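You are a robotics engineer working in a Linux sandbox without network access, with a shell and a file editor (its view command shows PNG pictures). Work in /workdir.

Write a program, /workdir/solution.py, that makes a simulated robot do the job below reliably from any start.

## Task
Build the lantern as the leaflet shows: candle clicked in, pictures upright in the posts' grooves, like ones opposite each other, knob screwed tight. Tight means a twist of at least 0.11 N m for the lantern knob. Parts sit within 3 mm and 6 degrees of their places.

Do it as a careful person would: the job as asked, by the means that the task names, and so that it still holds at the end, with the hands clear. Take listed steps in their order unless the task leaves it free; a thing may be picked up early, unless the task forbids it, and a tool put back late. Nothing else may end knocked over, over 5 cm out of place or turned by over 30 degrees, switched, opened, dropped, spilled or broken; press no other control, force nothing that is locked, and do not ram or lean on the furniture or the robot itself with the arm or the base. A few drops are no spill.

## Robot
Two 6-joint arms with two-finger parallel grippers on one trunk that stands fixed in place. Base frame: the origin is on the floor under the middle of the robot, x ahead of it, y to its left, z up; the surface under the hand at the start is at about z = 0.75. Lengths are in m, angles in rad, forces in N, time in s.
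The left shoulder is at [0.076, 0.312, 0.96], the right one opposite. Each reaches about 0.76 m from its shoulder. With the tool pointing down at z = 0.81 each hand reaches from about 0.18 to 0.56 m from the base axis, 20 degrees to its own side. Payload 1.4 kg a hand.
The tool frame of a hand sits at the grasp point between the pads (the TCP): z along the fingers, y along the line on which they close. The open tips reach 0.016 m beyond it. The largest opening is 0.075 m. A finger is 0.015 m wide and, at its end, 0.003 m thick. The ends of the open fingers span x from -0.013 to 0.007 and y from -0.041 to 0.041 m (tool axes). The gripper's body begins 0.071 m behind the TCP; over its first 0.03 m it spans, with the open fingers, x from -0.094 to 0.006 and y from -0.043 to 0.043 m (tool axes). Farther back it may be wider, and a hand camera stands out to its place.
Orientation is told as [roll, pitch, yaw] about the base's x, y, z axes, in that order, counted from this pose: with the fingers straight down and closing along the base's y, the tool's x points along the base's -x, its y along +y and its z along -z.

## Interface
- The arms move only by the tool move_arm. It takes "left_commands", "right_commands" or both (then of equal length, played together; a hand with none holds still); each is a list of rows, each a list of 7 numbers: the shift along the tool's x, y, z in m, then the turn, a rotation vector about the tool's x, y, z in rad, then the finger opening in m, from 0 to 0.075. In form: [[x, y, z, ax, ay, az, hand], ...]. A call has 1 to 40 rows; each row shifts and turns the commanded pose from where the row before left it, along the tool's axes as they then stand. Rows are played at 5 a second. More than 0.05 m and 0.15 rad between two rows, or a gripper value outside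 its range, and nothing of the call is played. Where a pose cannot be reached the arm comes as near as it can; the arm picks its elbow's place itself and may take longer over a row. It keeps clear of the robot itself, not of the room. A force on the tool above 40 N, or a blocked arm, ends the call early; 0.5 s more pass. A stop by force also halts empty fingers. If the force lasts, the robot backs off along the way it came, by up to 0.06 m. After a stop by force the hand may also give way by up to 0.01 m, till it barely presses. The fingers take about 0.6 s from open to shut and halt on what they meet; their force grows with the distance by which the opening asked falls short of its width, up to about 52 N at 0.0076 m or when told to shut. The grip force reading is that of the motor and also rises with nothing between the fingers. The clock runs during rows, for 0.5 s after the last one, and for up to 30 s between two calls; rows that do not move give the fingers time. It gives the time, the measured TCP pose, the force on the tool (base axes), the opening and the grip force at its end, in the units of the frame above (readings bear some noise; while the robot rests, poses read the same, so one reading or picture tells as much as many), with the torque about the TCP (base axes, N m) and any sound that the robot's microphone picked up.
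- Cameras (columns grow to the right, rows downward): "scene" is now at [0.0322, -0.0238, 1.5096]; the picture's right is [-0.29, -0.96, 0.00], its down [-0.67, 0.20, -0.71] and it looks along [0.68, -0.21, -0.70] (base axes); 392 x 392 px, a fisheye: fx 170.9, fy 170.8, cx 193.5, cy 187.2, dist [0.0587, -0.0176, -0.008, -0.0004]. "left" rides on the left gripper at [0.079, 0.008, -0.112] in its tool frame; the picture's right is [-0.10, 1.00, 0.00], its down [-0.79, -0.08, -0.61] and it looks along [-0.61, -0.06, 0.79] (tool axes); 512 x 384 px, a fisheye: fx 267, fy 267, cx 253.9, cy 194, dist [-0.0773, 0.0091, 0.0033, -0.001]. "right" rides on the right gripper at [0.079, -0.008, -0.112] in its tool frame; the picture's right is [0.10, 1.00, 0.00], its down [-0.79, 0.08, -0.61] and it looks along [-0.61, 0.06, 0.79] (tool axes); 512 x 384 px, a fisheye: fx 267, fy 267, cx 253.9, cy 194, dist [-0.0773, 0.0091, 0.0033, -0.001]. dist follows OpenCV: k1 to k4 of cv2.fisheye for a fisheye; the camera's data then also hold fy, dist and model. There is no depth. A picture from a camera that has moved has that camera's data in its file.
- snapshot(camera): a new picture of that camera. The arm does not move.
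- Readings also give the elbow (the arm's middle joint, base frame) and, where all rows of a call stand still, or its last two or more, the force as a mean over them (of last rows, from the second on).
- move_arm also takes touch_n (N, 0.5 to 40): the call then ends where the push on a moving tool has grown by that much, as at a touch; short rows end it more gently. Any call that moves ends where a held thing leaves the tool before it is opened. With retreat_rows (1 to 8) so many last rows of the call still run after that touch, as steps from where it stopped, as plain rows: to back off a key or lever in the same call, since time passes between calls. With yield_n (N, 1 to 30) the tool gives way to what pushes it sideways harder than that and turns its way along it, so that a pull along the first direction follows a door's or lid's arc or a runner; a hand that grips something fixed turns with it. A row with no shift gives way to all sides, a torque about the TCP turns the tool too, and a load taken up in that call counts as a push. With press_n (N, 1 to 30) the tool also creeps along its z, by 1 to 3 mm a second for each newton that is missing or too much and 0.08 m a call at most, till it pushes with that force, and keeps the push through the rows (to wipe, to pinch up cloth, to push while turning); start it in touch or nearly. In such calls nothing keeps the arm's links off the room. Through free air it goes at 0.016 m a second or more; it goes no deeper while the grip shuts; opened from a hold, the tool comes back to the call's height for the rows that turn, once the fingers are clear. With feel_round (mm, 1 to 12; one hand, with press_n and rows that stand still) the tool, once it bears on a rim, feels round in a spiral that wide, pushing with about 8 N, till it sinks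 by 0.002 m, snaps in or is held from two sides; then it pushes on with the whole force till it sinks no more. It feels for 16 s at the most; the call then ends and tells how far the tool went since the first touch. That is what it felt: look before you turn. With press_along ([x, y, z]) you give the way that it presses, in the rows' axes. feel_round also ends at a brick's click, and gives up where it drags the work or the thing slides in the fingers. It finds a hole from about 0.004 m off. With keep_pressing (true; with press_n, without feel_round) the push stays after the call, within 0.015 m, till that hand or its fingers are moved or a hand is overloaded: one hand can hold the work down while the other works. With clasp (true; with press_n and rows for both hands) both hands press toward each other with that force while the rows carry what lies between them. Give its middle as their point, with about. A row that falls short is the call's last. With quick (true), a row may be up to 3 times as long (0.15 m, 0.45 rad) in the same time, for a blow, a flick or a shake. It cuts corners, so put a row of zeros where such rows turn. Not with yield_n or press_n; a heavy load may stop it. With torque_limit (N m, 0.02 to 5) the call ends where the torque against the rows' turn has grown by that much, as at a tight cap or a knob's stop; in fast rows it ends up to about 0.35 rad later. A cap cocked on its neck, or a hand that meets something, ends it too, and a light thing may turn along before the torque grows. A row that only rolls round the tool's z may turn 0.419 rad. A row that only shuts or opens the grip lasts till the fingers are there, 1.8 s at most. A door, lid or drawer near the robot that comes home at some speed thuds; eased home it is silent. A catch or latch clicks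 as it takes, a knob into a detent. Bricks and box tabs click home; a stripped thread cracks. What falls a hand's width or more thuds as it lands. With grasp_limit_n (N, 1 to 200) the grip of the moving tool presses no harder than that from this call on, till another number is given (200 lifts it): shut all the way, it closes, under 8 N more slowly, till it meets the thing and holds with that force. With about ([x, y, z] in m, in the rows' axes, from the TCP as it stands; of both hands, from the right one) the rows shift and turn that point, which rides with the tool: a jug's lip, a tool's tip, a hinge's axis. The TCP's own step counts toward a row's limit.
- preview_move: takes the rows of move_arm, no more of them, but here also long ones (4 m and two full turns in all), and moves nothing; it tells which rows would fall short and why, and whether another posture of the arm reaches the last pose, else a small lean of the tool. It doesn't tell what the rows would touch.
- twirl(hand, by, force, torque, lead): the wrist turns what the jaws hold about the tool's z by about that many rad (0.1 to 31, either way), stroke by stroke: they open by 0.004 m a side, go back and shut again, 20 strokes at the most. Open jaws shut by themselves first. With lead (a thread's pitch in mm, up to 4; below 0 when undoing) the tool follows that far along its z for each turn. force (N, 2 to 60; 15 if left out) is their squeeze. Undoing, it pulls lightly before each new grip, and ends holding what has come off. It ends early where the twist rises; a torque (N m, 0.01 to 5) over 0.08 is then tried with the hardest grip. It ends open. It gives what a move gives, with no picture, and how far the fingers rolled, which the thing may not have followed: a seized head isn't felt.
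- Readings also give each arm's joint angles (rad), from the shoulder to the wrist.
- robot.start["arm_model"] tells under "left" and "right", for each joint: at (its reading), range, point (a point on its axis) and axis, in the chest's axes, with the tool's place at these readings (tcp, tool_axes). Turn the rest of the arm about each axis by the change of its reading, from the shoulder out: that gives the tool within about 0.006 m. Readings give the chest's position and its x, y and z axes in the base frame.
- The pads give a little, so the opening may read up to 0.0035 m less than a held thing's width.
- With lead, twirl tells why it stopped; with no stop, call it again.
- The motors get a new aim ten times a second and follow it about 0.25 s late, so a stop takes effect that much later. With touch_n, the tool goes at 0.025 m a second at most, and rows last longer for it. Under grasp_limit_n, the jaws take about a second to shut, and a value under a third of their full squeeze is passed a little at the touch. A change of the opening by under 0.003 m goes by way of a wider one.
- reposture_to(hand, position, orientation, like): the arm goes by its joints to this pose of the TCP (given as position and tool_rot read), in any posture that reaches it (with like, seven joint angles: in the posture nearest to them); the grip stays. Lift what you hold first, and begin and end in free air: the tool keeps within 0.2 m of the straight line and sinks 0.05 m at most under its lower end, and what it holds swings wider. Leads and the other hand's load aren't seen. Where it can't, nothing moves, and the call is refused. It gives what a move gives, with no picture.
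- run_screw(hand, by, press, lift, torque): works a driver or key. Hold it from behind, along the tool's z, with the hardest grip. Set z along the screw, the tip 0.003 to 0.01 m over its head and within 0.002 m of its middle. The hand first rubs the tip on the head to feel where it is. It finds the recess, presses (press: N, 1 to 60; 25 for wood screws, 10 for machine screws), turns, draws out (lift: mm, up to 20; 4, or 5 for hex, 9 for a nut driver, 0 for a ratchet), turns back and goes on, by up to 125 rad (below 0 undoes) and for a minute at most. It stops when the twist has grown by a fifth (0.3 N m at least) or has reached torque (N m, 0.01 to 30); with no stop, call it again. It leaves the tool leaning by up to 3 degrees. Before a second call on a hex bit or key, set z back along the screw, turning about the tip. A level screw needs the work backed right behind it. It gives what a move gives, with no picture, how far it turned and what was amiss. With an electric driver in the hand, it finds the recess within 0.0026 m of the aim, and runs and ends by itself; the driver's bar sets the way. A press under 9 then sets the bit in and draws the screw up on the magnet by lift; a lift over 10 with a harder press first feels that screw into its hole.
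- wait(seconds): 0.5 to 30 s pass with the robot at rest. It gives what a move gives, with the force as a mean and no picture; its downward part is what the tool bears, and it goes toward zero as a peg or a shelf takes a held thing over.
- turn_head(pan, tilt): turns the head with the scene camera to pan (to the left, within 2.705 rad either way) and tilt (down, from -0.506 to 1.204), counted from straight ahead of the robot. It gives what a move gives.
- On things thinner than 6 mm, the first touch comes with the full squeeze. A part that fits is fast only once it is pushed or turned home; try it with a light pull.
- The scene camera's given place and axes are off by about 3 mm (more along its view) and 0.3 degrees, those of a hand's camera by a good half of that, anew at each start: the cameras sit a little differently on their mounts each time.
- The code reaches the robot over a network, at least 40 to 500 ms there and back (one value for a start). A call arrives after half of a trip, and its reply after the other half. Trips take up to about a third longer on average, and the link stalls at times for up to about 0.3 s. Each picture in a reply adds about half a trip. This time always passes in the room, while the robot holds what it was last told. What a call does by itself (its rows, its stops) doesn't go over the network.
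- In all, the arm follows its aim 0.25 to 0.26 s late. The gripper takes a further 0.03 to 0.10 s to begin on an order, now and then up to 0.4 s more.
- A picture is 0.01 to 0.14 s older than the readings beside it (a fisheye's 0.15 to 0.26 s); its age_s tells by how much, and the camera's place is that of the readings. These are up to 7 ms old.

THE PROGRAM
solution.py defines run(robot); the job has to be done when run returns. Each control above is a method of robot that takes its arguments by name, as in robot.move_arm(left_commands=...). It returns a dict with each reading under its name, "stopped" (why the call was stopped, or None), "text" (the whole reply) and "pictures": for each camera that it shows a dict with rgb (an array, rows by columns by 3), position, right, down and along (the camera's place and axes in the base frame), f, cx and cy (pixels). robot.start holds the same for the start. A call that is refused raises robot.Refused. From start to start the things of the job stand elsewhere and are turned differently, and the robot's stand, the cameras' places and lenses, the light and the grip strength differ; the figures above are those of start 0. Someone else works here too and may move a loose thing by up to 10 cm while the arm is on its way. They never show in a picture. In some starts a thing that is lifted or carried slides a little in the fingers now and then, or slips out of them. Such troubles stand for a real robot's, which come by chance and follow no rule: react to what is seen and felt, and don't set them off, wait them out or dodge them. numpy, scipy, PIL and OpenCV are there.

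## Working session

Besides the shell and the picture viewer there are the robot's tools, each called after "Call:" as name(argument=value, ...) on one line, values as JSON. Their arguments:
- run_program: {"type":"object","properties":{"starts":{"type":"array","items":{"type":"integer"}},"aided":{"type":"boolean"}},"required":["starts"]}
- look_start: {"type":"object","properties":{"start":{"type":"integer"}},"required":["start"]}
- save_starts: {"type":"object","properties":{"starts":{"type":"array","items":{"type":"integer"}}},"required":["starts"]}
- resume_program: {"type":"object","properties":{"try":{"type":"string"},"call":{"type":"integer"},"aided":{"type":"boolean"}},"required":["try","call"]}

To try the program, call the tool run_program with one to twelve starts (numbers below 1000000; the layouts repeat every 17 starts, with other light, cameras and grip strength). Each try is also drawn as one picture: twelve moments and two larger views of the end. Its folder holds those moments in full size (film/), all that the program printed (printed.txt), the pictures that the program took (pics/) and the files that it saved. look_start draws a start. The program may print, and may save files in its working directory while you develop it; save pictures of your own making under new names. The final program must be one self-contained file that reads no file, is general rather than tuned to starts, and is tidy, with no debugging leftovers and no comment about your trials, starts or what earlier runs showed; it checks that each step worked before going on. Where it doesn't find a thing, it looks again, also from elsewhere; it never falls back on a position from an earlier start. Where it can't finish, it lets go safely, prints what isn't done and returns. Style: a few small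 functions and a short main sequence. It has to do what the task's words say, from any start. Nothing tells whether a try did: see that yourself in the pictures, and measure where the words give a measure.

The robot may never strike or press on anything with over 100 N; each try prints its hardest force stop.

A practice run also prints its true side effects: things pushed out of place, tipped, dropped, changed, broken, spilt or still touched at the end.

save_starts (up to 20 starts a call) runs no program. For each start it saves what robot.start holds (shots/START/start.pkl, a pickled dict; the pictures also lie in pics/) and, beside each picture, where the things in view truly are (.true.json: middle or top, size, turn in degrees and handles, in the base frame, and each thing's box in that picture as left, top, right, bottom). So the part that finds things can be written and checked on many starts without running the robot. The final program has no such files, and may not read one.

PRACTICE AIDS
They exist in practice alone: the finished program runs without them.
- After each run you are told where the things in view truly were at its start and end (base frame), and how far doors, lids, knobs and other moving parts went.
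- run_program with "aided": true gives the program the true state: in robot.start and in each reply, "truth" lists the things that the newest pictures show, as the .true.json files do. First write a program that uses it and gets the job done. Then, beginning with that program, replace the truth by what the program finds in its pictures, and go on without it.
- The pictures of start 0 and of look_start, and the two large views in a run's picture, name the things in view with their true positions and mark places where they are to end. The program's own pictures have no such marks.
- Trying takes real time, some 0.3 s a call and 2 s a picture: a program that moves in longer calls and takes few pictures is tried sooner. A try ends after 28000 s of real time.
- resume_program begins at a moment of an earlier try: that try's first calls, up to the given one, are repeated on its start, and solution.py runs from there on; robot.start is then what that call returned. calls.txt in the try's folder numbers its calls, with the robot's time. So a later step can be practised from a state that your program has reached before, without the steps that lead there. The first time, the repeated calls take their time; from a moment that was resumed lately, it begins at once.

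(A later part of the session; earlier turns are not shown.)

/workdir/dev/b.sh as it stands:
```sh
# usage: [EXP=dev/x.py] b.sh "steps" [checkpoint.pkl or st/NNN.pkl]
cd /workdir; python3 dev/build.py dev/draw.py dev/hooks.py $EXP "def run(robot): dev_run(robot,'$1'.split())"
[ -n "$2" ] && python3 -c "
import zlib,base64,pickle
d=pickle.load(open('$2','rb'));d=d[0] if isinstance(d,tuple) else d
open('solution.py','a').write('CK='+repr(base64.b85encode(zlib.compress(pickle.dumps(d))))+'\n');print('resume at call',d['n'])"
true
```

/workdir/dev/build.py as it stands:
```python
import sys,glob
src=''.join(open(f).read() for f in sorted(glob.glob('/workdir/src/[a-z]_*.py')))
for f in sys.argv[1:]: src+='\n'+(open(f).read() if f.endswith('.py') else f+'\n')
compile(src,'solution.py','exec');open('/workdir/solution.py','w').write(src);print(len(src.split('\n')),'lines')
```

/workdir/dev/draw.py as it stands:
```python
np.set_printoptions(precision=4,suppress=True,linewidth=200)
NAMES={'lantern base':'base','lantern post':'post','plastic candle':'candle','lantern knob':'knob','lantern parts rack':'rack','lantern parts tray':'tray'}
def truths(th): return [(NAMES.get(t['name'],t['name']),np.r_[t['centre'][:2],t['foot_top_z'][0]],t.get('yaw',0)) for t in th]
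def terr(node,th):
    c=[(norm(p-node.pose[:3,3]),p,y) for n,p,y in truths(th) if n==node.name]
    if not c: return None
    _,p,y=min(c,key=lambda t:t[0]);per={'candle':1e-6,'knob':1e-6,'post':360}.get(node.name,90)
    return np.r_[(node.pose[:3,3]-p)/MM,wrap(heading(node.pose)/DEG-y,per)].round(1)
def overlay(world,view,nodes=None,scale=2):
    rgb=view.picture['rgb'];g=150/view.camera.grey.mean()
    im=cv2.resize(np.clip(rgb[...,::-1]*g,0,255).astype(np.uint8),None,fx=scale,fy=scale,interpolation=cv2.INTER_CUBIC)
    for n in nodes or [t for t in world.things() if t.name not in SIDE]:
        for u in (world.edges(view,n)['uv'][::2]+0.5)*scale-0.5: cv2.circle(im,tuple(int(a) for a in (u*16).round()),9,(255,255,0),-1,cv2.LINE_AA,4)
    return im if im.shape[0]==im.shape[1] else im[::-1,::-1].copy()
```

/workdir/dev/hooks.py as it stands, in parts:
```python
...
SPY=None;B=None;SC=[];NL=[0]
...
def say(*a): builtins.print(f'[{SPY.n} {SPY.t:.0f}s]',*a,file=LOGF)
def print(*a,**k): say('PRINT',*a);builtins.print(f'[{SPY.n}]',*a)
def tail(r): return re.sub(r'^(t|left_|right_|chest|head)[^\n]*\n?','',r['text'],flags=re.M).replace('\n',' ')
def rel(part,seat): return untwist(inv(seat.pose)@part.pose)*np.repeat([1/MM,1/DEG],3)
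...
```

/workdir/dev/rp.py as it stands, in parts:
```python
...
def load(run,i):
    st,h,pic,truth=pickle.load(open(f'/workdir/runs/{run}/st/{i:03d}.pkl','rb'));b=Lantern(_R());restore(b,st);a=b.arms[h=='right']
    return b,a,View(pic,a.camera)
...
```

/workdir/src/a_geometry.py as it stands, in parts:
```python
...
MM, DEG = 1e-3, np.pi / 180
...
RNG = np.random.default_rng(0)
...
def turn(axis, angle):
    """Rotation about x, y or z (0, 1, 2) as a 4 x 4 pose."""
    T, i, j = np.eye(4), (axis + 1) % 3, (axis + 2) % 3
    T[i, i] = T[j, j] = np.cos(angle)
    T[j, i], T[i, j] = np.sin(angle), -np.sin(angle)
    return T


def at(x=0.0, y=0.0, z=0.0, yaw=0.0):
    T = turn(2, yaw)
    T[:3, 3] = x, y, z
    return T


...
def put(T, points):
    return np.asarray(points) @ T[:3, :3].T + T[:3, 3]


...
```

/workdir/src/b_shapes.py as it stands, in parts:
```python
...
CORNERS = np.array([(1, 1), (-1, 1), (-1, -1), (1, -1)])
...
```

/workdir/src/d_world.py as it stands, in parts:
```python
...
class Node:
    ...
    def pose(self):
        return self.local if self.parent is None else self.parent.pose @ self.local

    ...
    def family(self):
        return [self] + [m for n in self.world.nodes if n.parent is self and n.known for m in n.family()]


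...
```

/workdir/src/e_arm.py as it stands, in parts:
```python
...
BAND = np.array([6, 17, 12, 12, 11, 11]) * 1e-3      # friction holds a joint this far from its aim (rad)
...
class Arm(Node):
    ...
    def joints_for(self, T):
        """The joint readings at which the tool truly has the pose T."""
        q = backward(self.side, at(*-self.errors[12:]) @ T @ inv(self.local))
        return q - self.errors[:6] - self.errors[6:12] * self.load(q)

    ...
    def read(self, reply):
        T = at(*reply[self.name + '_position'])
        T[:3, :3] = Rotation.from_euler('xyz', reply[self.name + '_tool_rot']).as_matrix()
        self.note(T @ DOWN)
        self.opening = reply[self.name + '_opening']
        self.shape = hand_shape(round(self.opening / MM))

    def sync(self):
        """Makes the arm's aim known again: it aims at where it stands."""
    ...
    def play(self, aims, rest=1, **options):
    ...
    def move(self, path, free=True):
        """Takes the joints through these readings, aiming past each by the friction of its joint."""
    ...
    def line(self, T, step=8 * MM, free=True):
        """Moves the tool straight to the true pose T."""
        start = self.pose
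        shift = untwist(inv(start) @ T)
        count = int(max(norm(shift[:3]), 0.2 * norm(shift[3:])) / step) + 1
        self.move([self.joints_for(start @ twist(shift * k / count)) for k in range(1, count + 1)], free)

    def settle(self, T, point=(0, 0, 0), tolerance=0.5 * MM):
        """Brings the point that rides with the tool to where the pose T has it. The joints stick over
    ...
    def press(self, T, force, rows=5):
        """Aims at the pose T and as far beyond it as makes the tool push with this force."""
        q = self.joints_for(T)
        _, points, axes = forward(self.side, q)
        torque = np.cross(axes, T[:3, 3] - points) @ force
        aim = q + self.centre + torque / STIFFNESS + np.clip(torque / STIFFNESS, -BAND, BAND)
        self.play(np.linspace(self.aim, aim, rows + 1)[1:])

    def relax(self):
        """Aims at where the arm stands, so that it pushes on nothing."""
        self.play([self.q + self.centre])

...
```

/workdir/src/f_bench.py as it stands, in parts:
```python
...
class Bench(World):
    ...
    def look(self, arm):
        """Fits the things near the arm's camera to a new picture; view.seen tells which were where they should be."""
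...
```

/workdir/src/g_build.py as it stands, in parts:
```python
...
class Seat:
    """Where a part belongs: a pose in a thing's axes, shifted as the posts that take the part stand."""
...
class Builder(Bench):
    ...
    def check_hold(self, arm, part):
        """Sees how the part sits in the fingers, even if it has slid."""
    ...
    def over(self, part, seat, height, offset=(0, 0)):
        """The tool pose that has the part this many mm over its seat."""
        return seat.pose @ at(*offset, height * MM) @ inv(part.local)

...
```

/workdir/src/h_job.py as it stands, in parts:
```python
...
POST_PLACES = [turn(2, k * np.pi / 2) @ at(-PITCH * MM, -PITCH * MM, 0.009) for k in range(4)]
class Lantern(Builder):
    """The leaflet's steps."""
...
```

```bash
cd /workdir; for d in runs/007*; do echo $d $(stat -c %y $d/film.png | cut -c12-19) $(ls -t $d/pics | tail -1 | xargs -I{} stat -c %y $d/pics/{} | cut -c12-19) $(tail -1 $d/calls.txt); done
python3 - <<'E'
import pickle,numpy as np
np.set_printoptions(precision=1,suppress=True,linewidth=200)
L=pickle.load(open('/workdir/runs/016_start1/log.pkl','rb'))
last=None
for n,name,aim,q,c,w,f in L[:48]:
    if name!='left': continue
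    tgt=aim-c*0
    print(n,'aim-q',(aim-q)*1e3,' dq',(q-last)*1e3 if last is not None else 0,'way',w.astype(int),'c',c*1e3);last=q
E
```

```text
runs/007_start0 00:00:00 00:00:00 13 26.1 s snapshot
runs/007_start10 00:00:00 00:00:00 13 23.8 s snapshot
runs/007_start15 00:00:00 00:00:00 13 23.4 s snapshot
runs/007_start2 00:00:00 00:00:00 13 22.7 s snapshot
runs/007_start4 00:00:00 00:00:00 13 23.9 s snapshot
runs/007_start5 00:00:00 00:00:00 13 24.8 s snapshot
runs/007_start7 00:00:00 00:00:00 13 24.1 s snapshot
runs/007_start9 00:00:00 00:00:00 13 26.3 s snapshot
222 aim-q [  5.6   3.2  32.4 -13.1   6.3   6.4]  dq 0 way [ 1  1  1 -1  1  1] c [ -0.1 -14.6  19.   -6.5  -1.4  -4.6]
223 aim-q [  4.6   0.2  34.3 -16.2   7.    8. ]  dq [ 2.1  4.5 -1.6  7.5 -2.3 -0.8] way [ 1  1  1 -1  1  1] c [ -0.3 -14.1  20.   -2.7  -3.7  -4.6]
224 aim-q [  5.2  -1.   26.8 -10.8  10.3   8.5]  dq [-1.  -0.5  9.  -6.2 -3.4  0.9] way [ 1  1  1 -1  1  1] c [ -1.1 -16.   21.6  -3.7  -3.9  -3.5]
225 aim-q [  5.1   4.1  27.4 -10.4  11.7   8.1]  dq [ 0.7 -6.2 -5.5  3.2  1.1  1.3] way [ 1  1  1 -1  1  1] c [ -0.9 -17.4  16.9  -0.3  -1.7  -2.8]
226 aim-q [  5.9   1.3  34.4 -22.5  12.5   4.8]  dq [-0.6  6.  -8.2 13.6  1.   3.4] way [ 1  1  1 -1  1  1] c [ -0.9 -14.3  15.8   1.1  -0.   -2.9]
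227 aim-q [  5.9   1.6  34.2 -18.4   8.    4.9]  dq [  1.2  -0.8   4.6 -12.    5.7  -2.1] way [ 1  1  1 -1  1  1] c [ -0.3 -15.2  20.4  -7.1   1.   -5.2]
228 aim-q [  6.5   1.1  23.3 -14.1   7.2   3.3]  dq [-0.1  0.6 12.  -3.7 -1.8  1.3] way [ 1  1  1 -1  1  1] c [ -0.2 -15.4  21.7  -6.6  -1.8  -5.8]
231 aim-q [  8.    3.2  33.7 -17.5  12.2  12.1]  dq [ -1.1  -0.8 -23.   12.3 -13.1  -6.2] way [ 1  1  1 -1  1  1] c [  0.3 -15.8  14.4  -3.4  -3.2  -7.1]
232 aim-q [  7.8   5.6  24.4 -12.2  13.6  10.8]  dq [ 1.6 -0.3 14.2 -6.6  2.4  7.6] way [ 1  1  1 -1  1  1] c [  1.5 -14.4  19.5  -4.9  -0.1  -1.4]
233 aim-q [  7.2   7.4  23.6 -10.6  14.4   9. ]  dq [ 0.8  0.6 -4.2  1.9  1.6  2.9] way [ 1  1  1 -1  1  1] c [  1.7 -12.3  14.6  -1.6   1.8  -0.6]
234 aim-q [  6.9   7.5  29.5 -15.5   7.9   6.2]  dq [ 0.1  1.9 -8.1  7.   7.7  1.8] way [ 1  1  1 -1  1  1] c [  1.4 -10.4  12.5   0.5   2.9  -1.6]
235 aim-q [  7.2   3.2  33.6 -16.8   9.3   6.1]  dq [-0.7  5.1 -0.6 -1.4 -5.5 -2.1] way [ 1  1  1 -1  1  1] c [ 1.  -9.7 16.  -2.3 -1.3 -3.9]
236 aim-q [  6.3  -0.4  32.  -17.    9.9   4.6]  dq [ 1.1  1.   5.5 -1.5 -0.6  0.9] way [ 1  1  1 -1  1  1] c [  1.1 -12.6  19.9  -4.1  -1.5  -4.6]
237 aim-q [  5.6   7.7  29.  -16.3  10.    3.9]  dq [  0.2 -11.4   2.9  -1.3   0.2  -0.5] way [ 1  1  1 -1  1  1] c [  0.5 -16.   19.9  -4.7  -1.3  -5.9]
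244 aim-q [ -0.3 -26.7 -13.4   9.4  -0.7   1.6]  dq [ 1.3  7.4  1.3 12.8  6.6  1.8] way [ 1 -1 -1  1  1  1] c [ -0.1 -11.3  17.9  -4.4  -1.   -6.8]
246 aim-q [  8.7  17.1  10.2 -16.   17.2  14.3]  dq [ 17.9 -29.9  48.8 -45.   24.4   8.1] way [ 1  1  1 -1  1  1] c [ -0.1 -11.3  17.9  -4.4  -1.   -6.8]
247 aim-q [  7.4  18.7  12.  -15.7  15.3  14.4]  dq [  4.2   9.2 -17.2   0.9   8.3   8.9] way [ 1  1  1 -1  1  1] c [ 1.9 -3.3  4.1 -4.1  4.   0.3]
248 aim-q [  7.1  19.2  11.4 -13.4  16.   12.5]  dq [ 0.3  3.8 -2.7 -1.9 -0.1  4.5] way [ 1  1  1 -1  1  1] c [ 1.6  0.2  1.2 -3.9  4.2  2.5]
249 aim-q [ 6.4 21.3  5.6 -8.8 16.  11.3]  dq [ 0.4 -0.6  4.4 -2.8  0.6  0.7] way [ 1  1  1 -1  1  1] c [ 1.2  1.6 -0.  -2.1  4.8  1.8]
250 aim-q [  5.8  16.8   7.1 -11.5  16.   10.4]  dq [-0.   6.5 -6.   6.5  0.2 -0.1] way [ 1  1  1 -1  1  1] c [ 0.6  3.5 -4.5  1.6  4.9  0.7]
251 aim-q [  6.2  14.4  17.7 -18.4  17.6  10.3]  dq [ -0.9   0.1 -10.9   6.1  -1.4  -0.7] way [ 1  1  1 -1  1  1] c [ 0.1  0.9 -4.7  0.8  5.  -0.2]
252 aim-q [  4.1  13.1  17.4 -21.    9.3   4.2]  dq [ 2.3 -0.9  7.3 -2.3  9.6  5.9] way [ 1  1  1 -1  1  1] c [ 0.2 -1.6  2.5 -4.2  6.1 -0.6]
255 aim-q [  4.6  15.2  20.8 -24.7  11.7   8.9]  dq [ -0.9  -8.2   0.1   1.5 -12.4 -11.8] way [ 1  1  1 -1  1  1] c [-1.3 -3.2  4.5 -7.6  0.6 -4.9]
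256 aim-q [  3.3  16.9  10.2 -14.6  12.    5.7]  dq [  1.5  -0.3  13.4 -13.4   0.2   5.7] way [ 1  1  1 -1  1  1] c [ -1.3  -2.2   7.6 -11.2   0.7  -2.9]
257 aim-q [  3.7  20.6   9.4 -16.3  15.5  10.8]  dq [-1.2 -1.6 -6.   7.9 -2.6 -6.2] way [ 1  1  1 -1  1  1] c [-2.3 -0.7  1.  -5.2  0.9 -4.6]
258 aim-q [ 4.6 19.8  7.7 -9.8 17.6 16.8]  dq [-0.7  4.1 -1.1 -5.7  0.7 -2.6] way [ 1  1  1 -1  1  1] c [-2.3  2.3 -1.5 -4.5  3.4 -1.5]
259 aim-q [  4.   15.9  15.4 -20.2  12.5   8.5]  dq [ 1.2  4.4 -9.7 15.3  7.4 13.6] way [ 1  1  1 -1  1  1] c [-1.7  2.6 -3.5  0.2  5.6  3.6]
260 aim-q [  4.3  20.9   4.2 -11.4  17.2  11.3]  dq [ -0.3  -7.2  15.7 -14.4  -7.   -6.7] way [ 1  1  1 -1  1  1] c [-1.9  0.   1.3 -5.7  2.8 -0.7]
261 aim-q [  4.6  24.    5.6 -11.7  19.4  11.7]  dq [ 0.1  0.1 -8.1  4.8  0.7  0.7] way [ 1  1  1 -1  1  1] c [-1.7  2.8 -5.1 -1.3  5.2 -0. ]
264 aim-q [  1.   20.    8.6 -12.1  15.9   9.2]  dq [ -2.2   9.5 -10.    7.4  -4.5  -0.9] way [ 1  1  1 -1  1  1] c [-1.5  5.7 -6.  -0.2  7.4  0.5]
265 aim-q [  1.3  17.1  11.3 -12.9  16.4  11.3]  dq [-2.4  1.3 -1.   1.  -1.8 -3.5] way [ 1  1  1 -1  1  1] c [-4.   3.8 -4.2 -0.1  5.6 -1.1]
268 aim-q [  0.4  18.5  10.4 -13.7  14.5  13.5]  dq [-3.  -2.4  0.4  3.4 -0.6 -2.2] way [ 1  1  1 -1  1  1] c [-4.5  1.2 -1.8 -0.7  5.5 -0.1]
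269 aim-q [  0.5  15.2   9.7 -15.   12.3   7.9]  dq [-0.7  3.7  0.7  0.7  0.9  7.6] way [ 1  1  1 -1  1  1] c [-5.3  1.4 -1.6 -1.4  4.1  1.7]
270 aim-q [  5.5  19.8  14.5 -17.   17.5  15.8]  dq [ -5.   -6.5  -5.4   0.9  -6.7 -11. ] way [ 1  1  1 -1  1  1] c [-5.5 -0.8 -2.1 -2.5  2.2 -1.6]
271 aim-q [  8.3  23.3   7.7 -13.4  18.3  13.8]  dq [ 1.1 -0.7  9.8 -5.2  2.6  6.8] way [ 1  1  1 -1  1  1] c [-2.   1.7  1.1 -4.3  5.2  2.9]
272 aim-q [ 11.   16.5  16.2 -17.4  20.2  12.1]  dq [  0.6  10.4 -12.4   6.   -0.    2. ] way [ 1  1  1 -1  1  1] c [ 1.   4.9 -2.6 -2.3  6.7  2.8]
273 aim-q [ 11.8  14.7  11.7 -13.   16.1  13.5]  dq [ 2.4 -1.7  9.  -6.4  6.2 -2.3] way [ 1  1  1 -1  1  1] c [ 3.8  1.1  2.1 -4.5  8.4  1.6]
274 aim-q [ 13.4  16.7  10.6 -16.7  19.3  17.3]  dq [-0.1 -4.2 -0.6  6.2 -5.3 -3. ] way [ 1  1  1 -1  1  1] c [ 5.2 -1.3  0.4 -2.1  6.1  2.2]
281 aim-q [  3.2 -25.8 -14.5  11.    0.2   1.3]  dq [ 0.7  4.  -5.5  3.9  7.3  2.2] way [ 1 -1 -1  1  1  1] c [ 6.7 -0.6 -0.8 -3.9  7.6  5. ]
283 aim-q [  9.   11.7  15.4 -10.7  17.6  12.6]  dq [  3.7 -14.5  22.  -30.1  10.   -0.2] way [ 1  1  1 -1  1  1] c [ 6.7 -0.6 -0.8 -3.9  7.6  5. ]
284 aim-q [  6.3  10.9  15.3 -15.9  14.9   7.2]  dq [ 1.  -1.1  2.7  9.2  2.6  4. ] way [ 1  1  1 -1  1  1] c [ 4.1 -3.9  2.1 -0.3  6.9  2.6]
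285 aim-q [  4.   14.5  16.7 -13.8  12.8   7. ]  dq [-0.1 -4.8 -0.8 -4.6  0.1 -4.1] way [ 1  1  1 -1  1  1] c [ 1.5 -5.4  2.9 -2.8  4.8 -1.9]
286 aim-q [  2.8  15.7  15.9 -15.2  11.6   9.9]  dq [-1.1  1.1  2.1  2.2 -0.8 -4.3] way [ 1  1  1 -1  1  1] c [-1.  -3.3  4.2 -2.1  2.7 -3.4]
287 aim-q [  2.4  17.8  11.1 -10.2  13.8  14.9]  dq [-1.1 -0.5  4.5 -5.8 -3.6 -3.3] way [ 1  1  1 -1  1  1] c [-2.6 -1.9  4.  -2.9  1.3 -1.8]
288 aim-q [ 3.3 15.9  6.5 -4.4 15.3  9.5]  dq [-1.6  3.9  1.2 -2.4 -0.2  9.5] way [ 1  1  1 -1  1  1] c [-3.3 -0.   0.6  0.4  2.4  2.2]
289 aim-q [ 2.4 15.6  8.8 -9.8 10.3 11.9]  dq [ 1.5 -0.2 -6.7 10.5  6.4 -4.7] way [ 1  1  1 -1  1  1] c [-2.9 -0.8 -3.7  5.4  3.7 -0.4]
292 aim-q [  3.7  14.8  10.2 -20.6  12.3  11.3]  dq [-0.5 -2.5  0.3  9.8 -8.7  0.1] way [ 1  1  1 -1  1  1] c [-3.4 -1.2 -3.4  3.2  0.6  0.5]
```

```bash
cd /workdir; cat > dev/xp3.py <<'E'
def exp(s):
    arm=s.arms[0];o=s.arms[1]
    o.line(o.pose@at(z=-0.04));arm.line(at(z=0.01)@arm.pose);arm.sync();q0=arm.aim.copy();w=np.array([1,1,1,-1,1,1])
    def rep(tag): say(tag,(q0-arm.q)*1e3,(q0-np.delete(SPY.last['left_joint angles'],2))*1e3,SPY.last['left_wrist_force'])
    rep('synced')
    for i in range(7):
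        arm.play([q0-2*w*BAND,q0-2*w*BAND,q0,q0+w*BAND/2,q0+w*BAND]);rep('A')
    for i in range(4): arm.read(s.robot.wait(seconds=2));rep('B')
    for i in range(5):
        arm.play([q0+w*BAND*a*(-1)**k for k,a in enumerate(np.linspace(2,0.6,8)) for _ in range(2)]+[q0]);rep('C')
    for i in range(2): arm.read(s.robot.wait(seconds=2));rep('B')
    for i in range(5):
        arm.play([q0-2*w*BAND,q0-2*w*BAND,*np.linspace(q0,q0+w*BAND,10)]);rep('slow')
    for i in range(12):
        arm.play([q0+w*(BAND+0.002*(i+1))]);rep('step%d'%(2*i+2))
Lantern.exp=exp
E
EXP=dev/xp3.py sh dev/b.sh exp runs/014_start1/st/064.pkl
```

```text
1257 lines
resume at call 215
```

Call:
resume_program(try="014_start1", call=215)

```text
start 1: the program ran to its end; ended at 482 s after 41 calls; force stops 0; side effects: nl post2 is still touched; picture: runs/017_start1/film.png
truly, at the start (base frame, m): lantern base middle [0.355, -0.03, 0.765], turned 79.0 degrees; lantern post middle [0.308, 0.148, 0.819], turned -91.0 degrees; lantern post middle [0.36, 0.147, 0.819], turned 89.0 degrees; lantern post middle [0.412, 0.146, 0.819], turned -1.0 degrees; lantern post middle [0.464, 0.145, 0.819], turned 179.0 degrees; blossom panel middle [0.308, 0.273, 0.806], turned -91.0 degrees; fish panel middle [0.36, 0.272, 0.806], turned -91.0 degrees; blossom panel middle [0.464, 0.27, 0.806], turned -91.0 degrees; fish panel middle [0.412, 0.271, 0.806], turned -91.0 degrees; top frame middle [0.318, -0.254, 0.798], turned -167.0 degrees; large roof middle [0.474, -0.22, 0.772], turned -90.0 degrees; small roof middle [0.474, -0.37, 0.769], turned -90.0 degrees; plastic candle middle [0.231, 0.179, 0.776], turned -180.0 degrees; lantern knob middle [0.262, -0.362, 0.773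], turned -116.0 degrees; lantern parts rack middle [0.409, 0.231, 0.76], turned -91.0 degrees; lantern parts tray middle [0.4, -0.28, 0.755], turned -90.0 degrees
truly, at the end (base frame, m): lantern base middle [0.32, 0.037, 0.765], turned 90.0 degrees; lantern post middle [0.308, 0.148, 0.819], turned -91.0 degrees; lantern post middle [0.366, -0.009, 0.822], turned 91.0 degrees; lantern post middle [0.27, -0.001, 0.834], turned 1.0 degrees; lantern post middle [0.464, 0.145, 0.819], turned 179.0 degrees; blossom panel middle [0.308, 0.273, 0.806], turned -91.0 degrees; fish panel middle [0.36, 0.272, 0.806], turned -91.0 degrees; blossom panel middle [0.464, 0.27, 0.806], turned -91.0 degrees; fish panel middle [0.412, 0.271, 0.806], turned -91.0 degrees; top frame middle [0.318, -0.254, 0.798], turned -167.0 degrees; large roof middle [0.474, -0.22, 0.772], turned -90.0 degrees; small roof middle [0.474, -0.37, 0.769], turned -90.0 degrees; plastic candle middle [0.32, 0.037, 0.798], turned -121.0 degrees; lantern knob middle [0.262, -0.362, 0.773], turned -116.0 degrees; lantern parts tray middle [0.4, -0.28, 0.755], turned -90.0 degrees; lantern parts rack middle [0.409, 0.231, 0.76], turned -91.0 degrees
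[256] end, real 124 cpu 1
```

```bash
cd /workdir; grep -v ' look ' runs/017_start1/log.txt
```

```text
[218 0s] STEP exp
[221 402s] synced [-0.98 -2.44  1.74 -3.49 -0.18 -2.41] [-0.32 -0.14 -0.85 -1.62 -0.15 -0.5 ] [0.2, -0.8, -0.3]
[222 404s] A [-2.09 -4.13  1.2  -1.66  5.58 -1.  ] [-3.32 -2.14 -0.85 -1.62  4.85 -0.5 ] [1.0, 0.1, 1.1]
[223 406s] A [-4.27 -2.97 -7.05  3.51  6.72 -3.71] [-3.32 -4.14 -7.85  4.38  6.85 -4.5 ] [0.7, 1.5, 1.8]
[224 408s] A [-4.29 -2.77 -3.45  0.85  5.03 -3.27] [-3.32 -2.14 -3.85  0.38  4.85 -2.5 ] [-0.1, 0.5, 1.6]
[225 410s] A [-3.12 -1.27  3.62 -4.88  3.3   0.69] [-2.32 -2.14  3.15 -4.62  2.85  1.5 ] [0.0, 0.5, 1.8]
[226 412s] A [-4.17 -3.32  0.33 -1.91  2.87 -4.74] [-3.32 -4.14  1.15 -2.62  2.85 -4.5 ] [-0.2, 1.2, 1.1]
[227 414s] A [-3.31  3.02 -3.33 -2.38  6.64 -2.38] [-3.32  2.86 -2.85 -2.62  6.85 -2.5 ] [0.6, 0.0, 1.6]
[228 416s] A [-0.61 -4.17 -1.41  0.19  7.42 -2.73] [-0.32 -4.14 -2.85  2.38  6.85 -2.5 ] [-0.6, 0.6, 1.5]
[229 418s] B [-0.83 -4.26 -2.06  0.16  6.87 -5.01] [-0.32 -4.14 -2.85  2.38  6.85 -4.5 ] [-0.2, 1.3, 0.5]
[230 421s] B [-0.83 -3.69 -3.7   1.93  7.37 -2.95] [-0.32 -4.14 -3.85  2.38  6.85 -4.5 ] [0.3, 0.2, 1.5]
[231 423s] B [-1.1  -5.6  -2.36  1.5   6.76 -3.53] [-0.32 -4.14 -3.85  2.38  6.85 -4.5 ] [0.7, 1.2, 0.9]
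[232 426s] B [-1.35 -5.69 -3.07  2.22  6.7  -3.79] [-0.32 -5.14 -3.85  2.38  6.85 -4.5 ] [0.3, 0.3, 1.2]
[233 430s] C [  1.36   3.54 -11.33   1.1    1.89  -3.07] [  1.68   2.86 -10.85   0.38   1.85  -2.5 ] [-0.7, 1.7, -1.4]
[234 435s] C [  1.36   2.87 -10.     2.48   0.91   2.25] [ 1.68  0.86 -9.85  2.38  2.85  2.5 ] [-2.0, 0.8, -1.3]
[235 439s] C [  2.15   4.29 -14.74   3.66   2.15   5.8 ] [  3.68   2.86 -12.85   2.38   2.85   6.5 ] [-0.4, 1.3, -1.3]
[236 443s] C [ 2.51 -9.    5.43 -2.02  2.83  4.73] [ 3.68 -9.14  6.15 -2.62  2.85  4.5 ] [0.8, -3.2, 0.3]
[237 448s] C [ 1.38 -7.88  0.3  -3.56  4.09 -1.06] [ 1.68 -7.14  1.15 -2.62  2.85 -0.5 ] [1.0, -2.4, 0.5]
[238 450s] B [ 1.38 -7.88  0.3  -3.56  4.09 -1.06] [ 1.68 -7.14  1.15 -2.62  2.85 -0.5 ] [0.7, -1.5, 0.6]
[239 453s] B [ 1.27 -7.4  -0.33 -3.45  4.06 -1.17] [ 1.68 -7.14 -0.85 -2.62  2.85 -0.5 ] [1.5, -2.1, -0.3]
[240 456s] slow [-0.74  1.96 -2.15 -0.5   7.86 -1.18] [-0.32  0.86 -2.85  0.38  6.85 -2.5 ] [-0.4, -0.8, 1.8]
[241 460s] slow [-0.69  2.03 -2.25  1.73  6.95  2.42] [-0.32  0.86 -2.85  2.38  8.85  2.5 ] [0.0, 0.4, 1.9]
[242 463s] slow [ 0.86  0.   -3.95 -0.77  7.99  1.57] [ 1.68 -0.14 -2.85 -1.62  8.85  1.5 ] [0.2, 0.3, 1.3]
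[243 466s] slow [ 0.64  1.85 -0.81 -1.27  8.21  0.24] [ 1.68  0.86 -0.85 -1.62  8.85  1.5 ] [1.0, 0.7, 2.2]
[244 469s] slow [ 3.92  1.98 -1.04 -1.91 10.4   5.63] [ 3.68  2.86 -2.85 -1.62 11.85  6.5 ] [-0.1, 0.2, 1.0]
[245 470s] step2 [ 4.   -0.42 -1.18 -2.44 10.79  1.86] [ 3.68 -0.14 -2.85 -1.62  9.85  1.5 ] [0.3, 0.9, 1.3]
[246 471s] step4 [ 2.91  0.11 -7.52  1.2   9.44  0.14] [ 3.68 -0.14 -7.85  0.38  9.85 -0.5 ] [0.3, 0.5, 1.5]
[247 472s] step6 [ 1.57 -6.26 -5.62 -0.64 -2.72 -3.05] [ 1.68 -5.14 -7.85  0.38 -2.15 -4.5 ] [1.2, 1.1, 1.8]
[248 474s] step8 [-2.62 -6.54 -7.42  3.96 -3.77 -7.74] [-2.32 -7.14 -7.85  4.38 -4.15 -7.5 ] [0.3, -0.1, 1.8]
[249 475s] step10 [ -1.54  -5.9  -12.58   7.72  -1.81  -7.08] [ -2.32  -7.14 -10.85   7.38  -4.15  -7.5 ] [0.3, 0.8, 1.1]
[250 476s] step12 [ -4.22  -7.65 -14.33  11.39  -4.16  -9.4 ] [ -3.32  -7.14 -14.85  10.38  -4.15  -9.5 ] [0.2, -0.2, 2.5]
[251 477s] step14 [ -4.91  -8.03 -21.82  19.    -4.33 -10.11] [ -3.32  -7.14 -21.85  19.38  -4.15  -9.5 ] [1.8, 0.8, 2.5]
[252 478s] step16 [ -5.77 -14.12 -23.    20.7   -7.67 -14.68] [ -7.32 -14.14 -21.85  19.38  -9.15 -14.5 ] [0.6, 1.5, 1.7]
[253 479s] step18 [ -8.48 -18.37 -20.24  17.73  -9.1  -16.93] [ -7.32 -18.14 -21.85  19.38  -9.15 -16.5 ] [0.2, 1.3, 0.9]
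[254 480s] step20 [ -9.56 -17.83 -25.16  21.72  -9.35 -18.05] [ -9.32 -18.14 -22.85  19.38  -9.15 -18.5 ] [1.0, -0.7, 2.1]
[255 481s] step22 [-11.63 -17.75 -29.8   24.6  -10.36 -20.53] [-10.32 -18.14 -28.85  24.38  -9.15 -19.5 ] [1.4, 1.0, 1.8]
[256 482s] step24 [-13.31 -20.03 -31.74  28.55  -9.37 -22.16] [-12.32 -19.14 -31.85  28.38 -11.15 -21.5 ] [0.8, 0.6, 1.7]
[256 482s] PRINT end, real 124 cpu 1
```

```bash
cd /workdir; sed -i "s/\^(t|left_|right_|chest|head)/^(t:|left_|right_|left joints|right joints|chest|head)/" dev/hooks.py
cat > dev/xp4.py <<'E'
def exp(s):
    arm=s.arms[0];part=arm.family()[2];k=s.posts.index(part);seat=Seat(s.base,POST_PLACES[k]);o=s.arms[1]
    o.line(o.pose@at(z=-0.03));arm.sync();arm.centre=np.zeros(6);s.look(o);s.look(arm)
    H=lambda:(inv(seat.pose)@part.pose)[2,3]/MM
    def path(a,b,n): return [arm.joints_for(T) for T in (s.over(part,seat,h,o) for h,o in zip(np.linspace(a[0],b[0],n),np.linspace(a[1],b[1],n)))]
    for n in range(36):
        if n%6==0:
            arm.line(s.over(part,seat,17));s.look(o);s.look(arm)
        off=RNG.normal(size=2)*0.3*MM
        arm.move(path((17,off),(17,off),2)+path((15,off),(8,off),4),free=False)
        r=rel(part,seat);say('HOP',off/MM,r,SPY.last['left_wrist_force'],'IN' if r[2]<9.5 else '')
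    for n in range(12):
        off=1.2*MM*np.array([np.cos(2.4*n),np.sin(2.4*n)]);press=(2,4)[n%2];feel=(2,2,3,3)[n%4]
        arm.line(s.over(part,seat,19));s.look(o);s.look(arm);arm.line(s.over(part,seat,14,off));r0=rel(part,seat);t0=SPY.t
        down=(inv(arm.pose)[:3,:3]@[0,0,-1]).tolist()
        r=s.robot.move_arm(left_commands=[[0]*6+[0]]*1,press_n=press,feel_round=feel,press_along=down)
        arm.read(r);say('FEEL',press,feel,r0[:3],round(SPY.t-t0),rel(part,seat),r['left_wrist_force'],s.base.pose[:2,3]/MM,tail(r)[:200])
        arm.sync();arm.line(at(z=(18-H())*MM)@arm.pose,3*MM,free=False);s.check_hold(arm,part)
Lantern.exp=exp
E
EXP=dev/xp4.py sh dev/b.sh exp runs/014_start1/st/064.pkl
```

```text
1260 lines
resume at call 215
```

Call:
resume_program(try="014_start1", call=215)

```text
start 1: the program ran to its end; ended at 594 s after 98 calls; force stops 0; side effects: nl post2 is still touched; picture: runs/018_start1/film.png
truly, at the start (base frame, m): lantern base middle [0.355, -0.03, 0.765], turned 79.0 degrees; lantern post middle [0.308, 0.148, 0.819], turned -91.0 degrees; lantern post middle [0.36, 0.147, 0.819], turned 89.0 degrees; lantern post middle [0.412, 0.146, 0.819], turned -1.0 degrees; lantern post middle [0.464, 0.145, 0.819], turned 179.0 degrees; blossom panel middle [0.308, 0.273, 0.806], turned -91.0 degrees; fish panel middle [0.36, 0.272, 0.806], turned -91.0 degrees; blossom panel middle [0.464, 0.27, 0.806], turned -91.0 degrees; fish panel middle [0.412, 0.271, 0.806], turned -91.0 degrees; top frame middle [0.318, -0.254, 0.798], turned -167.0 degrees; large roof middle [0.474, -0.22, 0.772], turned -90.0 degrees; small roof middle [0.474, -0.37, 0.769], turned -90.0 degrees; plastic candle middle [0.231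, 0.179, 0.776], turned -180.0 degrees; lantern knob middle [0.262, -0.362, 0.773], turned -116.0 degrees; lantern parts rack middle [0.409, 0.231, 0.76], turned -91.0 degrees; lantern parts tray middle [0.4, -0.28, 0.755], turned -90.0 degrees
truly, at the end (base frame, m): lantern base middle [0.321, 0.037, 0.765], turned 90.0 degrees; lantern post middle [0.308, 0.148, 0.819], turned -91.0 degrees; lantern post middle [0.367, -0.009, 0.822], turned 92.0 degrees; lantern post middle [0.276, -0.011, 0.841], turned 2.0 degrees; lantern post middle [0.464, 0.145, 0.819], turned 179.0 degrees; blossom panel middle [0.308, 0.273, 0.806], turned -91.0 degrees; fish panel middle [0.36, 0.272, 0.806], turned -91.0 degrees; blossom panel middle [0.464, 0.27, 0.806], turned -91.0 degrees; fish panel middle [0.412, 0.271, 0.806], turned -91.0 degrees; top frame middle [0.318, -0.254, 0.798], turned -167.0 degrees; large roof middle [0.474, -0.22, 0.772], turned -90.0 degrees; small roof middle [0.474, -0.37, 0.769], turned -90.0 degrees; plastic candle middle [0.321, 0.037, 0.798], turned -121.0 degrees; lantern knob middle [0.262, -0.362, 0.773], turned -116.0 degrees; lantern parts tray middle [0.4, -0.28, 0.755], turned -90.0 degrees; lantern parts rack middle [0.409, 0.231, 0.76], turned -91.0 degrees
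e 612, in move
    self.play(aims)
    ~~~~~~~~~^^^^^^
  File "solution.py", line 1184, in g
    r=f(s,*a,**k)
  File "solution.py", line 601, in play
    raise Failed(f"the {self.name} arm was stopped: {reply['stopped'] or 'out of reach'}")
<run_path>.Failed: the left arm was stopped: out of reach

[313] end, real 349 cpu 22
```

```bash
cd /workdir; grep -v ' look \|STOP' runs/018_start1/log.txt
```

```text
[218 0s] STEP exp
[226 408s] HOP [0.1  0.04] [ 0.13 -0.16 12.17 -0.12  0.03  0.08] [0.0, -0.5, 5.8] 
[227 410s] HOP [ 0.23 -0.18] [ 0.1   0.13 12.11 -0.03  0.03  0.24] [-0.4, 0.9, 5.1] 
[228 412s] HOP [ 0.35 -0.11] [ 0.49 -0.74 12.31 -0.13  0.05 -0.02] [-1.3, -1.5, 7.5] 
[229 414s] HOP [-0.27 -0.43] [-1.18 -1.93 12.55 -0.15  0.04 -0.13] [-0.5, 0.3, 5.7] 
[230 416s] HOP [-0.03 -0.14] [-0.5   1.43 12.36  0.19  0.2   0.37] [-1.0, -0.6, 8.3] 
[231 418s] HOP [ 0.14 -0.15] [-0.18  2.11 12.42  0.39  0.17 -0.04] [-1.3, -0.3, 6.0] 
[235 423s] HOP [-0.34 -0.3 ] [-2.14 -0.24 11.82  0.23  0.14 -0.34] [-0.1, 0.0, 6.0] 
[236 425s] HOP [-0.25 -0.47] [-0.92  2.17 12.04  0.3   0.18  0.34] [-1.6, -0.1, 5.8] 
[237 427s] HOP [ 0.42 -0.11] [-0.43  2.58 12.07  0.5   0.16 -0.34] [-1.0, -1.1, 6.5] 
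[238 429s] HOP [-0.03 -0.42] [-2.35  1.17 12.29  0.51  0.29 -0.02] [0.2, -0.9, 6.9] 
[239 431s] HOP [-0.18  0.37] [-0.69  3.63 12.    0.44  0.13  0.09] [-2.3, 0.8, 5.2] 
[240 434s] HOP [ 0.33 -0.05] [ 2.23  0.28 10.84 -0.03 -0.27  0.06] [-0.3, 0.0, 1.8] 
[244 438s] HOP [ 0.03 -0.48] [-0.78  0.71 11.64  0.37  0.18  0.02] [0.3, -1.8, 7.3] 
[245 440s] HOP [-0.23  0.03] [-0.98  1.29 11.68  0.42  0.18  0.04] [-0.2, -1.1, 6.0] 
[246 442s] HOP [-0.26 -0.34] [-0.5  -0.01 11.7   0.14  0.13  0.03] [-0.4, 0.4, 4.9] 
[247 445s] HOP [0.37 0.12] [-1.07  0.56 11.81  0.28  0.22 -0.53] [0.9, -1.1, 6.0] 
[248 447s] HOP [0.01 0.09] [-0.6   0.61 11.95  0.25  0.08 -0.04] [0.7, 0.3, 5.4] 
[249 449s] HOP [-0.13  0.65] [-0.49  0.29 11.99  0.23  0.13  0.19] [0.2, -0.1, 4.8] 
[253 454s] HOP [ 0.09 -0.49] [-0.61 -0.38 11.82  0.27  0.08 -0.24] [-1.1, 0.2, 4.7] 
[254 456s] HOP [-0.12 -0.11] [ 0.56  1.09 11.77  0.29  0.05  0.57] [0.1, -1.1, 5.5] 
[255 458s] HOP [ 0.1  -0.29] [ 0.35  0.23 12.03  0.13  0.2  -0.19] [-1.4, -0.4, 4.9] 
[256 460s] HOP [ 0.46 -0.5 ] [-1.24  0.07 12.04  0.32  0.13 -0.17] [0.2, 0.1, 6.2] 
[257 462s] HOP [ 0.09 -0.05] [ 1.21 -0.41 12.26  0.16  0.12  0.22] [0.2, -0.4, 5.4] 
[258 464s] HOP [0.07 0.42] [-0.55  2.6  12.38  0.51  0.18  0.08] [-0.7, 0.9, 3.5] 
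[262 469s] HOP [0.27 0.17] [ 0.14  0.27 11.92  0.28  0.05 -0.32] [-1.5, -0.6, 6.0] 
[263 471s] HOP [0.08 0.14] [-0.02  0.19 11.99  0.15  0.13  0.15] [-0.7, -0.6, 4.4] 
[264 473s] HOP [0.23 0.35] [-0.54  2.72 12.14  0.61  0.2   0.07] [-0.8, -0.7, 5.2] 
[265 475s] HOP [-0.5  -0.07] [-1.76  1.   12.29  0.71  0.15 -0.51] [-0.3, 0.4, 4.5] 
[266 477s] HOP [-0.13  0.27] [-1.56  3.64 12.06  0.58  0.29  0.25] [-0.8, 2.2, 3.7] 
[267 479s] HOP [-0.26 -0.1 ] [ 0.06  0.9  11.96  0.32  0.07  0.03] [-0.9, -0.3, 5.1] 
[271 484s] HOP [-0.08 -0.18] [ 0.21 -0.54 12.08  0.1   0.05 -0.05] [-0.4, 0.4, 4.3] 
[272 486s] HOP [0.5  0.09] [ 0.42 -0.53 11.99  0.1   0.05  0.01] [-1.6, -0.2, 5.7] 
[273 488s] HOP [-0.46 -0.22] [ 0.43 -0.35 12.1   0.14  0.16  0.03] [-1.3, -1.3, 4.4] 
[274 490s] HOP [-0.09  0.18] [ 1.07 -0.83 11.83  0.14  0.04  0.14] [-0.7, -1.2, 4.0] 
[275 492s] HOP [0.05 0.2 ] [ 0.21  1.31 11.91  0.44  0.22  0.06] [-1.3, -0.7, 5.2] 
[276 494s] HOP [ 0.48 -0.52] [ 1.74 -0.85 11.63  0.33  0.11 -0.04] [-0.9, -0.2, 2.6] 
[281 516s] FEEL 2 2 [ 1.12  3.41 14.32] 18 [ 5.1  -4.09 12.35 -1.12 -0.93 -0.4 ] [-2.4, 1.2, 3.9] [321.2   38.33] the left tool went since the first touch: [-0.0001, -0.0002, -0.0001] 
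[289 542s] FEEL 4 2 [-0.92  1.9  14.98] 18 [-2.55  5.14 10.55  0.17  0.14 -0.23] [-0.4, -0.8, 5.5] [321.2   38.21] the left tool went since the first touch: [0.0001, 0.0, -0.0001] 
[297 562s] FEEL 2 3 [ 1.72 -2.16 16.97] 13 [ 1.71 -3.86 17.06 -0.49 -0.27 -0.16] [-1.8, 3.3, -0.5] [321.21  38.1 ] left hand out of reach, approached as far as the arm can: row 1 (row 1: the arm would meet the robot's body; short by 0.0 m and 0.0 rad) 
[305 586s] FEEL 4 3 [ 1.34 -0.44 15.02] 18 [ 2.94 -2.75 10.97 -1.84 -1.04 -0.32] [-1.6, -1.4, 6.5] [321.22  38.03] the left tool went since the first touch: [0.0, 0.0009, -0.0002] 
[313 594s] Traceback (most recent call last):
  File "solution.py", line 1234, in dev_run
    for step in steps: say('STEP',step);pickle.dump(state(B),open(f'ck_{step}.pkl','wb'));getattr(B,step)()
                                                                                          ~~~~~~~~~~~~~~~^^
  File "solution.py", line 1252, in exp
    arm.line(s.over(part,seat,19));s.look(o);s.look(arm);arm.line(s.over(part,seat,14,off));r0=rel(part,seat);t0=SPY.t
                                                         ~~~~~~~~^^^^^^^^^^^^^^^^^^^^^^^^^^
  File "solution.py", line 621, in line
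    self.move([self.joints_for(start @ twist(shift * k / count)) for k in range(1, count + 1)], free)
    ~~~~~~~~~^^^^^^^^^^^^^^^^^^^^^^^^^^^^^^^^^^^^^^^^^^^^^^^^^^^^^^^^^^^^^^^^^^^^^^^^^^^^^^^^^^^^^^^^
  File "solution.py", line 612, in move
    self.play(aims)
    ~~~~~~~~~^^^^^^
  File "solution.py", line 1184, in g
    r=f(s,*a,**k)
  File "solution.py", line 601, in play
    raise Failed(f"the {self.name} arm was stopped: {reply['stopped'] or 'out of reach'}")
<run_path>.Failed: the left arm was stopped: out of reach

[313 594s] PRINT end, real 349 cpu 22
```

```bash
cd /workdir; python3 -c "
import json;d=json.load(open('shots/1/pics/000_scene.true.json'));print(json.dumps(d['things'][:2]))" 2>&1 | cut -c1-700
cat > dev/xp5.py <<'E'
def exp(s):
    arm=s.arms[0];part=arm.family()[2];k=s.posts.index(part);seat=Seat(s.base,POST_PLACES[k]);o=s.arms[1]
    o.line(o.pose@at(z=-0.05));arm.sync();arm.centre=np.zeros(6);s.look(o);s.look(arm)
    H=lambda:(inv(seat.pose)@part.pose)[2,3]/MM
    def cocked(d,th,back,h): return seat.pose@at(*d*(3.8-back)*MM,(12+h)*MM)@turn(1,th*d[0]*DEG)@turn(0,-th*d[1]*DEG)@at(*-d*3.4*MM)@inv(part.local)
    def corner(d): return put(inv(seat.pose)@part.pose,[*d*3.4*MM,0])/MM*[*d,1]-[3.8,3.8,12]
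    for n in range(12):
        d=CORNERS[n%4];th,F,N=[(8,1,2),(5,1,2),(8,0.6,1.5)][n//4];D=seat.pose[:3,:2]@d
        arm.line(cocked(d,th,2,8));s.look(o);s.check_hold(arm,part);t0=SPY.t
        arm.settle(cocked(d,th,2,2),part.local[:3,3],1.0*MM);c0=corner(d)
        arm.press(cocked(d,th,2,-0.5),[0,0,-N],3);c1=corner(d);f1=SPY.last['left_wrist_force']
        arm.press(cocked(d,th,0.5,-2),D*F+[0,0,-N],6);c2=corner(d);f2=SPY.last['left_wrist_force']
        arm.press(s.over(part,seat,6),D*F/2+[0,0,-N],10)
        say('TRY',d,th,F,N,round(SPY.t-t0),c0,c1,c2,f1,f2,rel(part,seat),'IN' if H()<8 else '')
        arm.relax();s.look(o);s.check_hold(arm,part);say('   seen',rel(part,seat),s.base.pose[:2,3]/MM)
        arm.line(at(z=(20-H())*MM)@arm.pose,3*MM,free=False)
Lantern.exp=exp
E
EXP=dev/xp5.py sh dev/b.sh exp runs/014_start1/st/032.pkl
```

```text
[{"name": "lantern base", "centre": [0.355, -0.03, 0.765], "size": [0.132, 0.132, 0.03], "yaw": 79.0, "tilt": 0, "foot_top_z": [0.75, 0.78], "box": [188, 181, 222, 213]}, {"name": "lantern post", "centre": [0.308, 0.148, 0.819], "size": [0.016, 0.016, 0.123], "yaw": -91.0, "tilt": 0, "foot_top_z": [0.758, 0.881], "box": [161, 191, 169, 204]}]
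1258 lines
resume at call 105
```

Call:
resume_program(try="014_start1", call=105)

```text
start 1: the program ran to its end; ended at 491 s after 175 calls; force stops 0; side effects: nl post1 is still touched; picture: runs/019_start1/film.png
truly, at the start (base frame, m): lantern base middle [0.355, -0.03, 0.765], turned 79.0 degrees; lantern post middle [0.308, 0.148, 0.819], turned -91.0 degrees; lantern post middle [0.36, 0.147, 0.819], turned 89.0 degrees; lantern post middle [0.412, 0.146, 0.819], turned -1.0 degrees; lantern post middle [0.464, 0.145, 0.819], turned 179.0 degrees; blossom panel middle [0.308, 0.273, 0.806], turned -91.0 degrees; fish panel middle [0.36, 0.272, 0.806], turned -91.0 degrees; blossom panel middle [0.464, 0.27, 0.806], turned -91.0 degrees; fish panel middle [0.412, 0.271, 0.806], turned -91.0 degrees; top frame middle [0.318, -0.254, 0.798], turned -167.0 degrees; large roof middle [0.474, -0.22, 0.772], turned -90.0 degrees; small roof middle [0.474, -0.37, 0.769], turned -90.0 degrees; plastic candle middle [0.231, 0.179, 0.776], turned -180.0 degrees; lantern knob middle [0.262, -0.362, 0.773], turned -116.0 degrees; lantern parts rack middle [0.409, 0.231, 0.76], turned -91.0 degrees; lantern parts tray middle [0.4, -0.28, 0.755], turned -90.0 degrees
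truly, at the end (base frame, m): lantern base middle [0.321, 0.037, 0.765], turned 90.0 degrees; lantern post middle [0.308, 0.148, 0.819], turned -91.0 degrees; lantern post middle [0.37, 0.003, 0.838], turned 92.0 degrees; lantern post middle [0.412, 0.146, 0.819], turned -1.0 degrees; lantern post middle [0.464, 0.145, 0.819], turned 179.0 degrees; blossom panel middle [0.308, 0.273, 0.806], turned -91.0 degrees; fish panel middle [0.36, 0.272, 0.806], turned -91.0 degrees; blossom panel middle [0.464, 0.27, 0.806], turned -91.0 degrees; fish panel middle [0.412, 0.271, 0.806], turned -91.0 degrees; top frame middle [0.318, -0.254, 0.798], turned -167.0 degrees; large roof middle [0.474, -0.22, 0.772], turned -90.0 degrees; small roof middle [0.474, -0.37, 0.769], turned -90.0 degrees; plastic candle middle [0.321, 0.037, 0.798], turned -121.0 degrees; lantern parts tray middle [0.4, -0.28, 0.755], turned -90.0 degrees; lantern parts rack middle [0.409, 0.231, 0.76], turned -91.0 degrees; lantern leaflet middle [0.714, -0.009, 0.883], turned -99.0 degrees
[280] end, real 399 cpu 34
```

```bash
cd /workdir; grep -v ' look ' runs/019_start1/log.txt | cut -c1-260
```

```text
[108 0s] STEP exp
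[122 247s] TRY [1 1] 8 1 2 16 [-2.28 -2.04  3.62] [ 2.11  1.29 -1.44] [ 1.82  0.85 -2.46] [0.3, -0.3, 3.4] [1.1, -2.2, 6.4] [ 2.1   0.88  1.13 -0.29  0.22  0.69] IN
[125 248s]    seen [-0.2   0.04  1.56 -0.39  0.51  0.54] [320.93  38.44]
[139 276s] TRY [-1  1] 8 1 2 22 [-2.05 -2.38  2.4 ] [-4.61 -0.59  0.07] [-2.2   0.92 -0.23] [-1.1, 1.3, 2.7] [-0.9, 4.1, 1.8] [ 3.42  0.27 12.19 -0.46 -1.21  0.16] 
[142 277s]    seen [ 3.46  0.75 12.49  0.53 -1.4   0.02] [320.87  38.44]
[150 293s] TRY [-1 -1] 8 1 2 10 [-2.05 -1.63  0.49] [-3.14 -1.76 -0.86] [-1.55 -0.08 -0.77] [-1.1, 1.5, 2.3] [-4.7, 4.0, 0.4] [-0.88  0.82  1.56  1.21  0.03  0.7 ] IN
[153 294s]    seen [-0.4  -0.24  1.13  1.59  0.07  0.71] [320.8   38.41]
[165 317s] TRY [ 1 -1] 8 1 2 17 [-1.54 -1.79  1.01] [ 0.92 -3.54 -1.4 ] [ 3.19 -1.66 -1.71] [-1.6, 0.3, 2.2] [-0.7, -2.1, 3.6] [ 1.79  2.03 11.33  1.05  0.63 -0.4 ] 
[168 318s]    seen [ 1.56  0.08 12.08  1.08  0.87 -0.39] [320.81  38.46]
[178 336s] TRY [1 1] 5 1 2 13 [-1.37 -2.17  0.86] [ 0.97  0.86 -1.93] [ 1.12  1.48 -2.43] [0.4, 0.3, 1.9] [0.8, 0.0, 3.9] [ 0.8   0.69  9.62 -0.68  0.25  0.11] 
[181 337s]    seen [-0.03 -0.56  6.39 -0.52  0.16  0.11] [320.69  38.49]
[195 363s] TRY [-1  1] 5 1 2 21 [-1.44 -2.88  4.14] [-4.73 -1.65 -1.28] [-2.27  0.61 -1.25] [-0.1, 0.4, 4.5] [-2.1, 3.0, 2.0] [ 2.92 -0.26 10.86 -0.69 -1.21  0.02] 
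[198 364s]    seen [ 2.93 -0.42 12.23 -0.61 -1.39 -0.11] [320.62  38.47]
[208 382s] TRY [-1 -1] 5 1 2 14 [-1.76 -1.32  1.2 ] [-3.16 -0.94  0.62] [-1.32  0.46 -1.08] [0.4, -0.3, 1.6] [-4.9, 5.4, 0.4] [-0.72 -0.86  1.27  0.97 -0.06  0.62] IN
[211 383s]    seen [-0.33 -0.38  1.24  1.56  0.04  0.62] [320.58  38.48]
[222 404s] TRY [ 1 -1] 5 1 2 16 [-2.   -1.72  2.24] [ 2.32 -4.15 -0.74] [ 4.39 -2.94 -1.81] [-0.8, 0.3, 1.8] [-0.6, -0.7, 2.8] [ 4.09  2.53 10.62  1.06  0.23 -0.36] 
[225 405s]    seen [ 4.29  0.95 11.91  1.26  0.32 -0.22] [320.55  38.53]
[237 427s] TRY [1 1] 8 0.6 1.5 17 [-1.33 -1.96  2.27] [ 1.03  0.02 -0.85] [ 0.91  0.45 -1.15] [0.6, -0.1, 1.3] [1.2, -1.5, 4.7] [ 1.52 -0.25 11.46 -0.87  0.17  0.4 ] 
[240 428s]    seen [ 1.    0.33 12.15  0.48  0.09  0.43] [320.48  38.57]
[254 455s] TRY [-1  1] 8 0.6 1.5 21 [-2.58 -1.7   0.58] [-3.   -1.97  0.29] [-1.7  -0.48  0.1 ] [1.4, -1.4, 3.0] [0.0, 1.2, 2.1] [ 2.69 -1.03 11.63 -0.49 -1.14 -0.16] 
[257 456s]    seen [ 2.68  1.28 12.18  1.65 -1.38 -0.18] [320.45  38.53]
[265 471s] TRY [-1 -1] 8 0.6 1.5 10 [-1.59 -2.8   2.44] [-2.24 -1.15  1.2 ] [-1.65 -0.53 -1.2 ] [-0.8, 1.3, 1.2] [-5.0, 6.2, 0.7] [-1.21  0.31  1.04  0.94 -0.16  0.43] IN
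[268 472s]    seen [-0.3  -0.57  1.09  1.45 -0.1   0.61] [320.44  38.52]
[276 487s] TRY [ 1 -1] 8 0.6 1.5 10 [-2.23 -2.53  2.45] [-0.46 -3.47  0.81] [ 5.73  0.58 -0.98] [-0.3, 0.6, 1.9] [-0.6, -0.9, 1.2] [ 9.68 -4.99 11.14 -0.2  -0.72  0.08] 
[279 488s]    seen [10.86 -7.52 11.72 -0.41 -0.69  0.42] [320.46  38.59]
[280 491s] PRINT end, real 399 cpu 34
```

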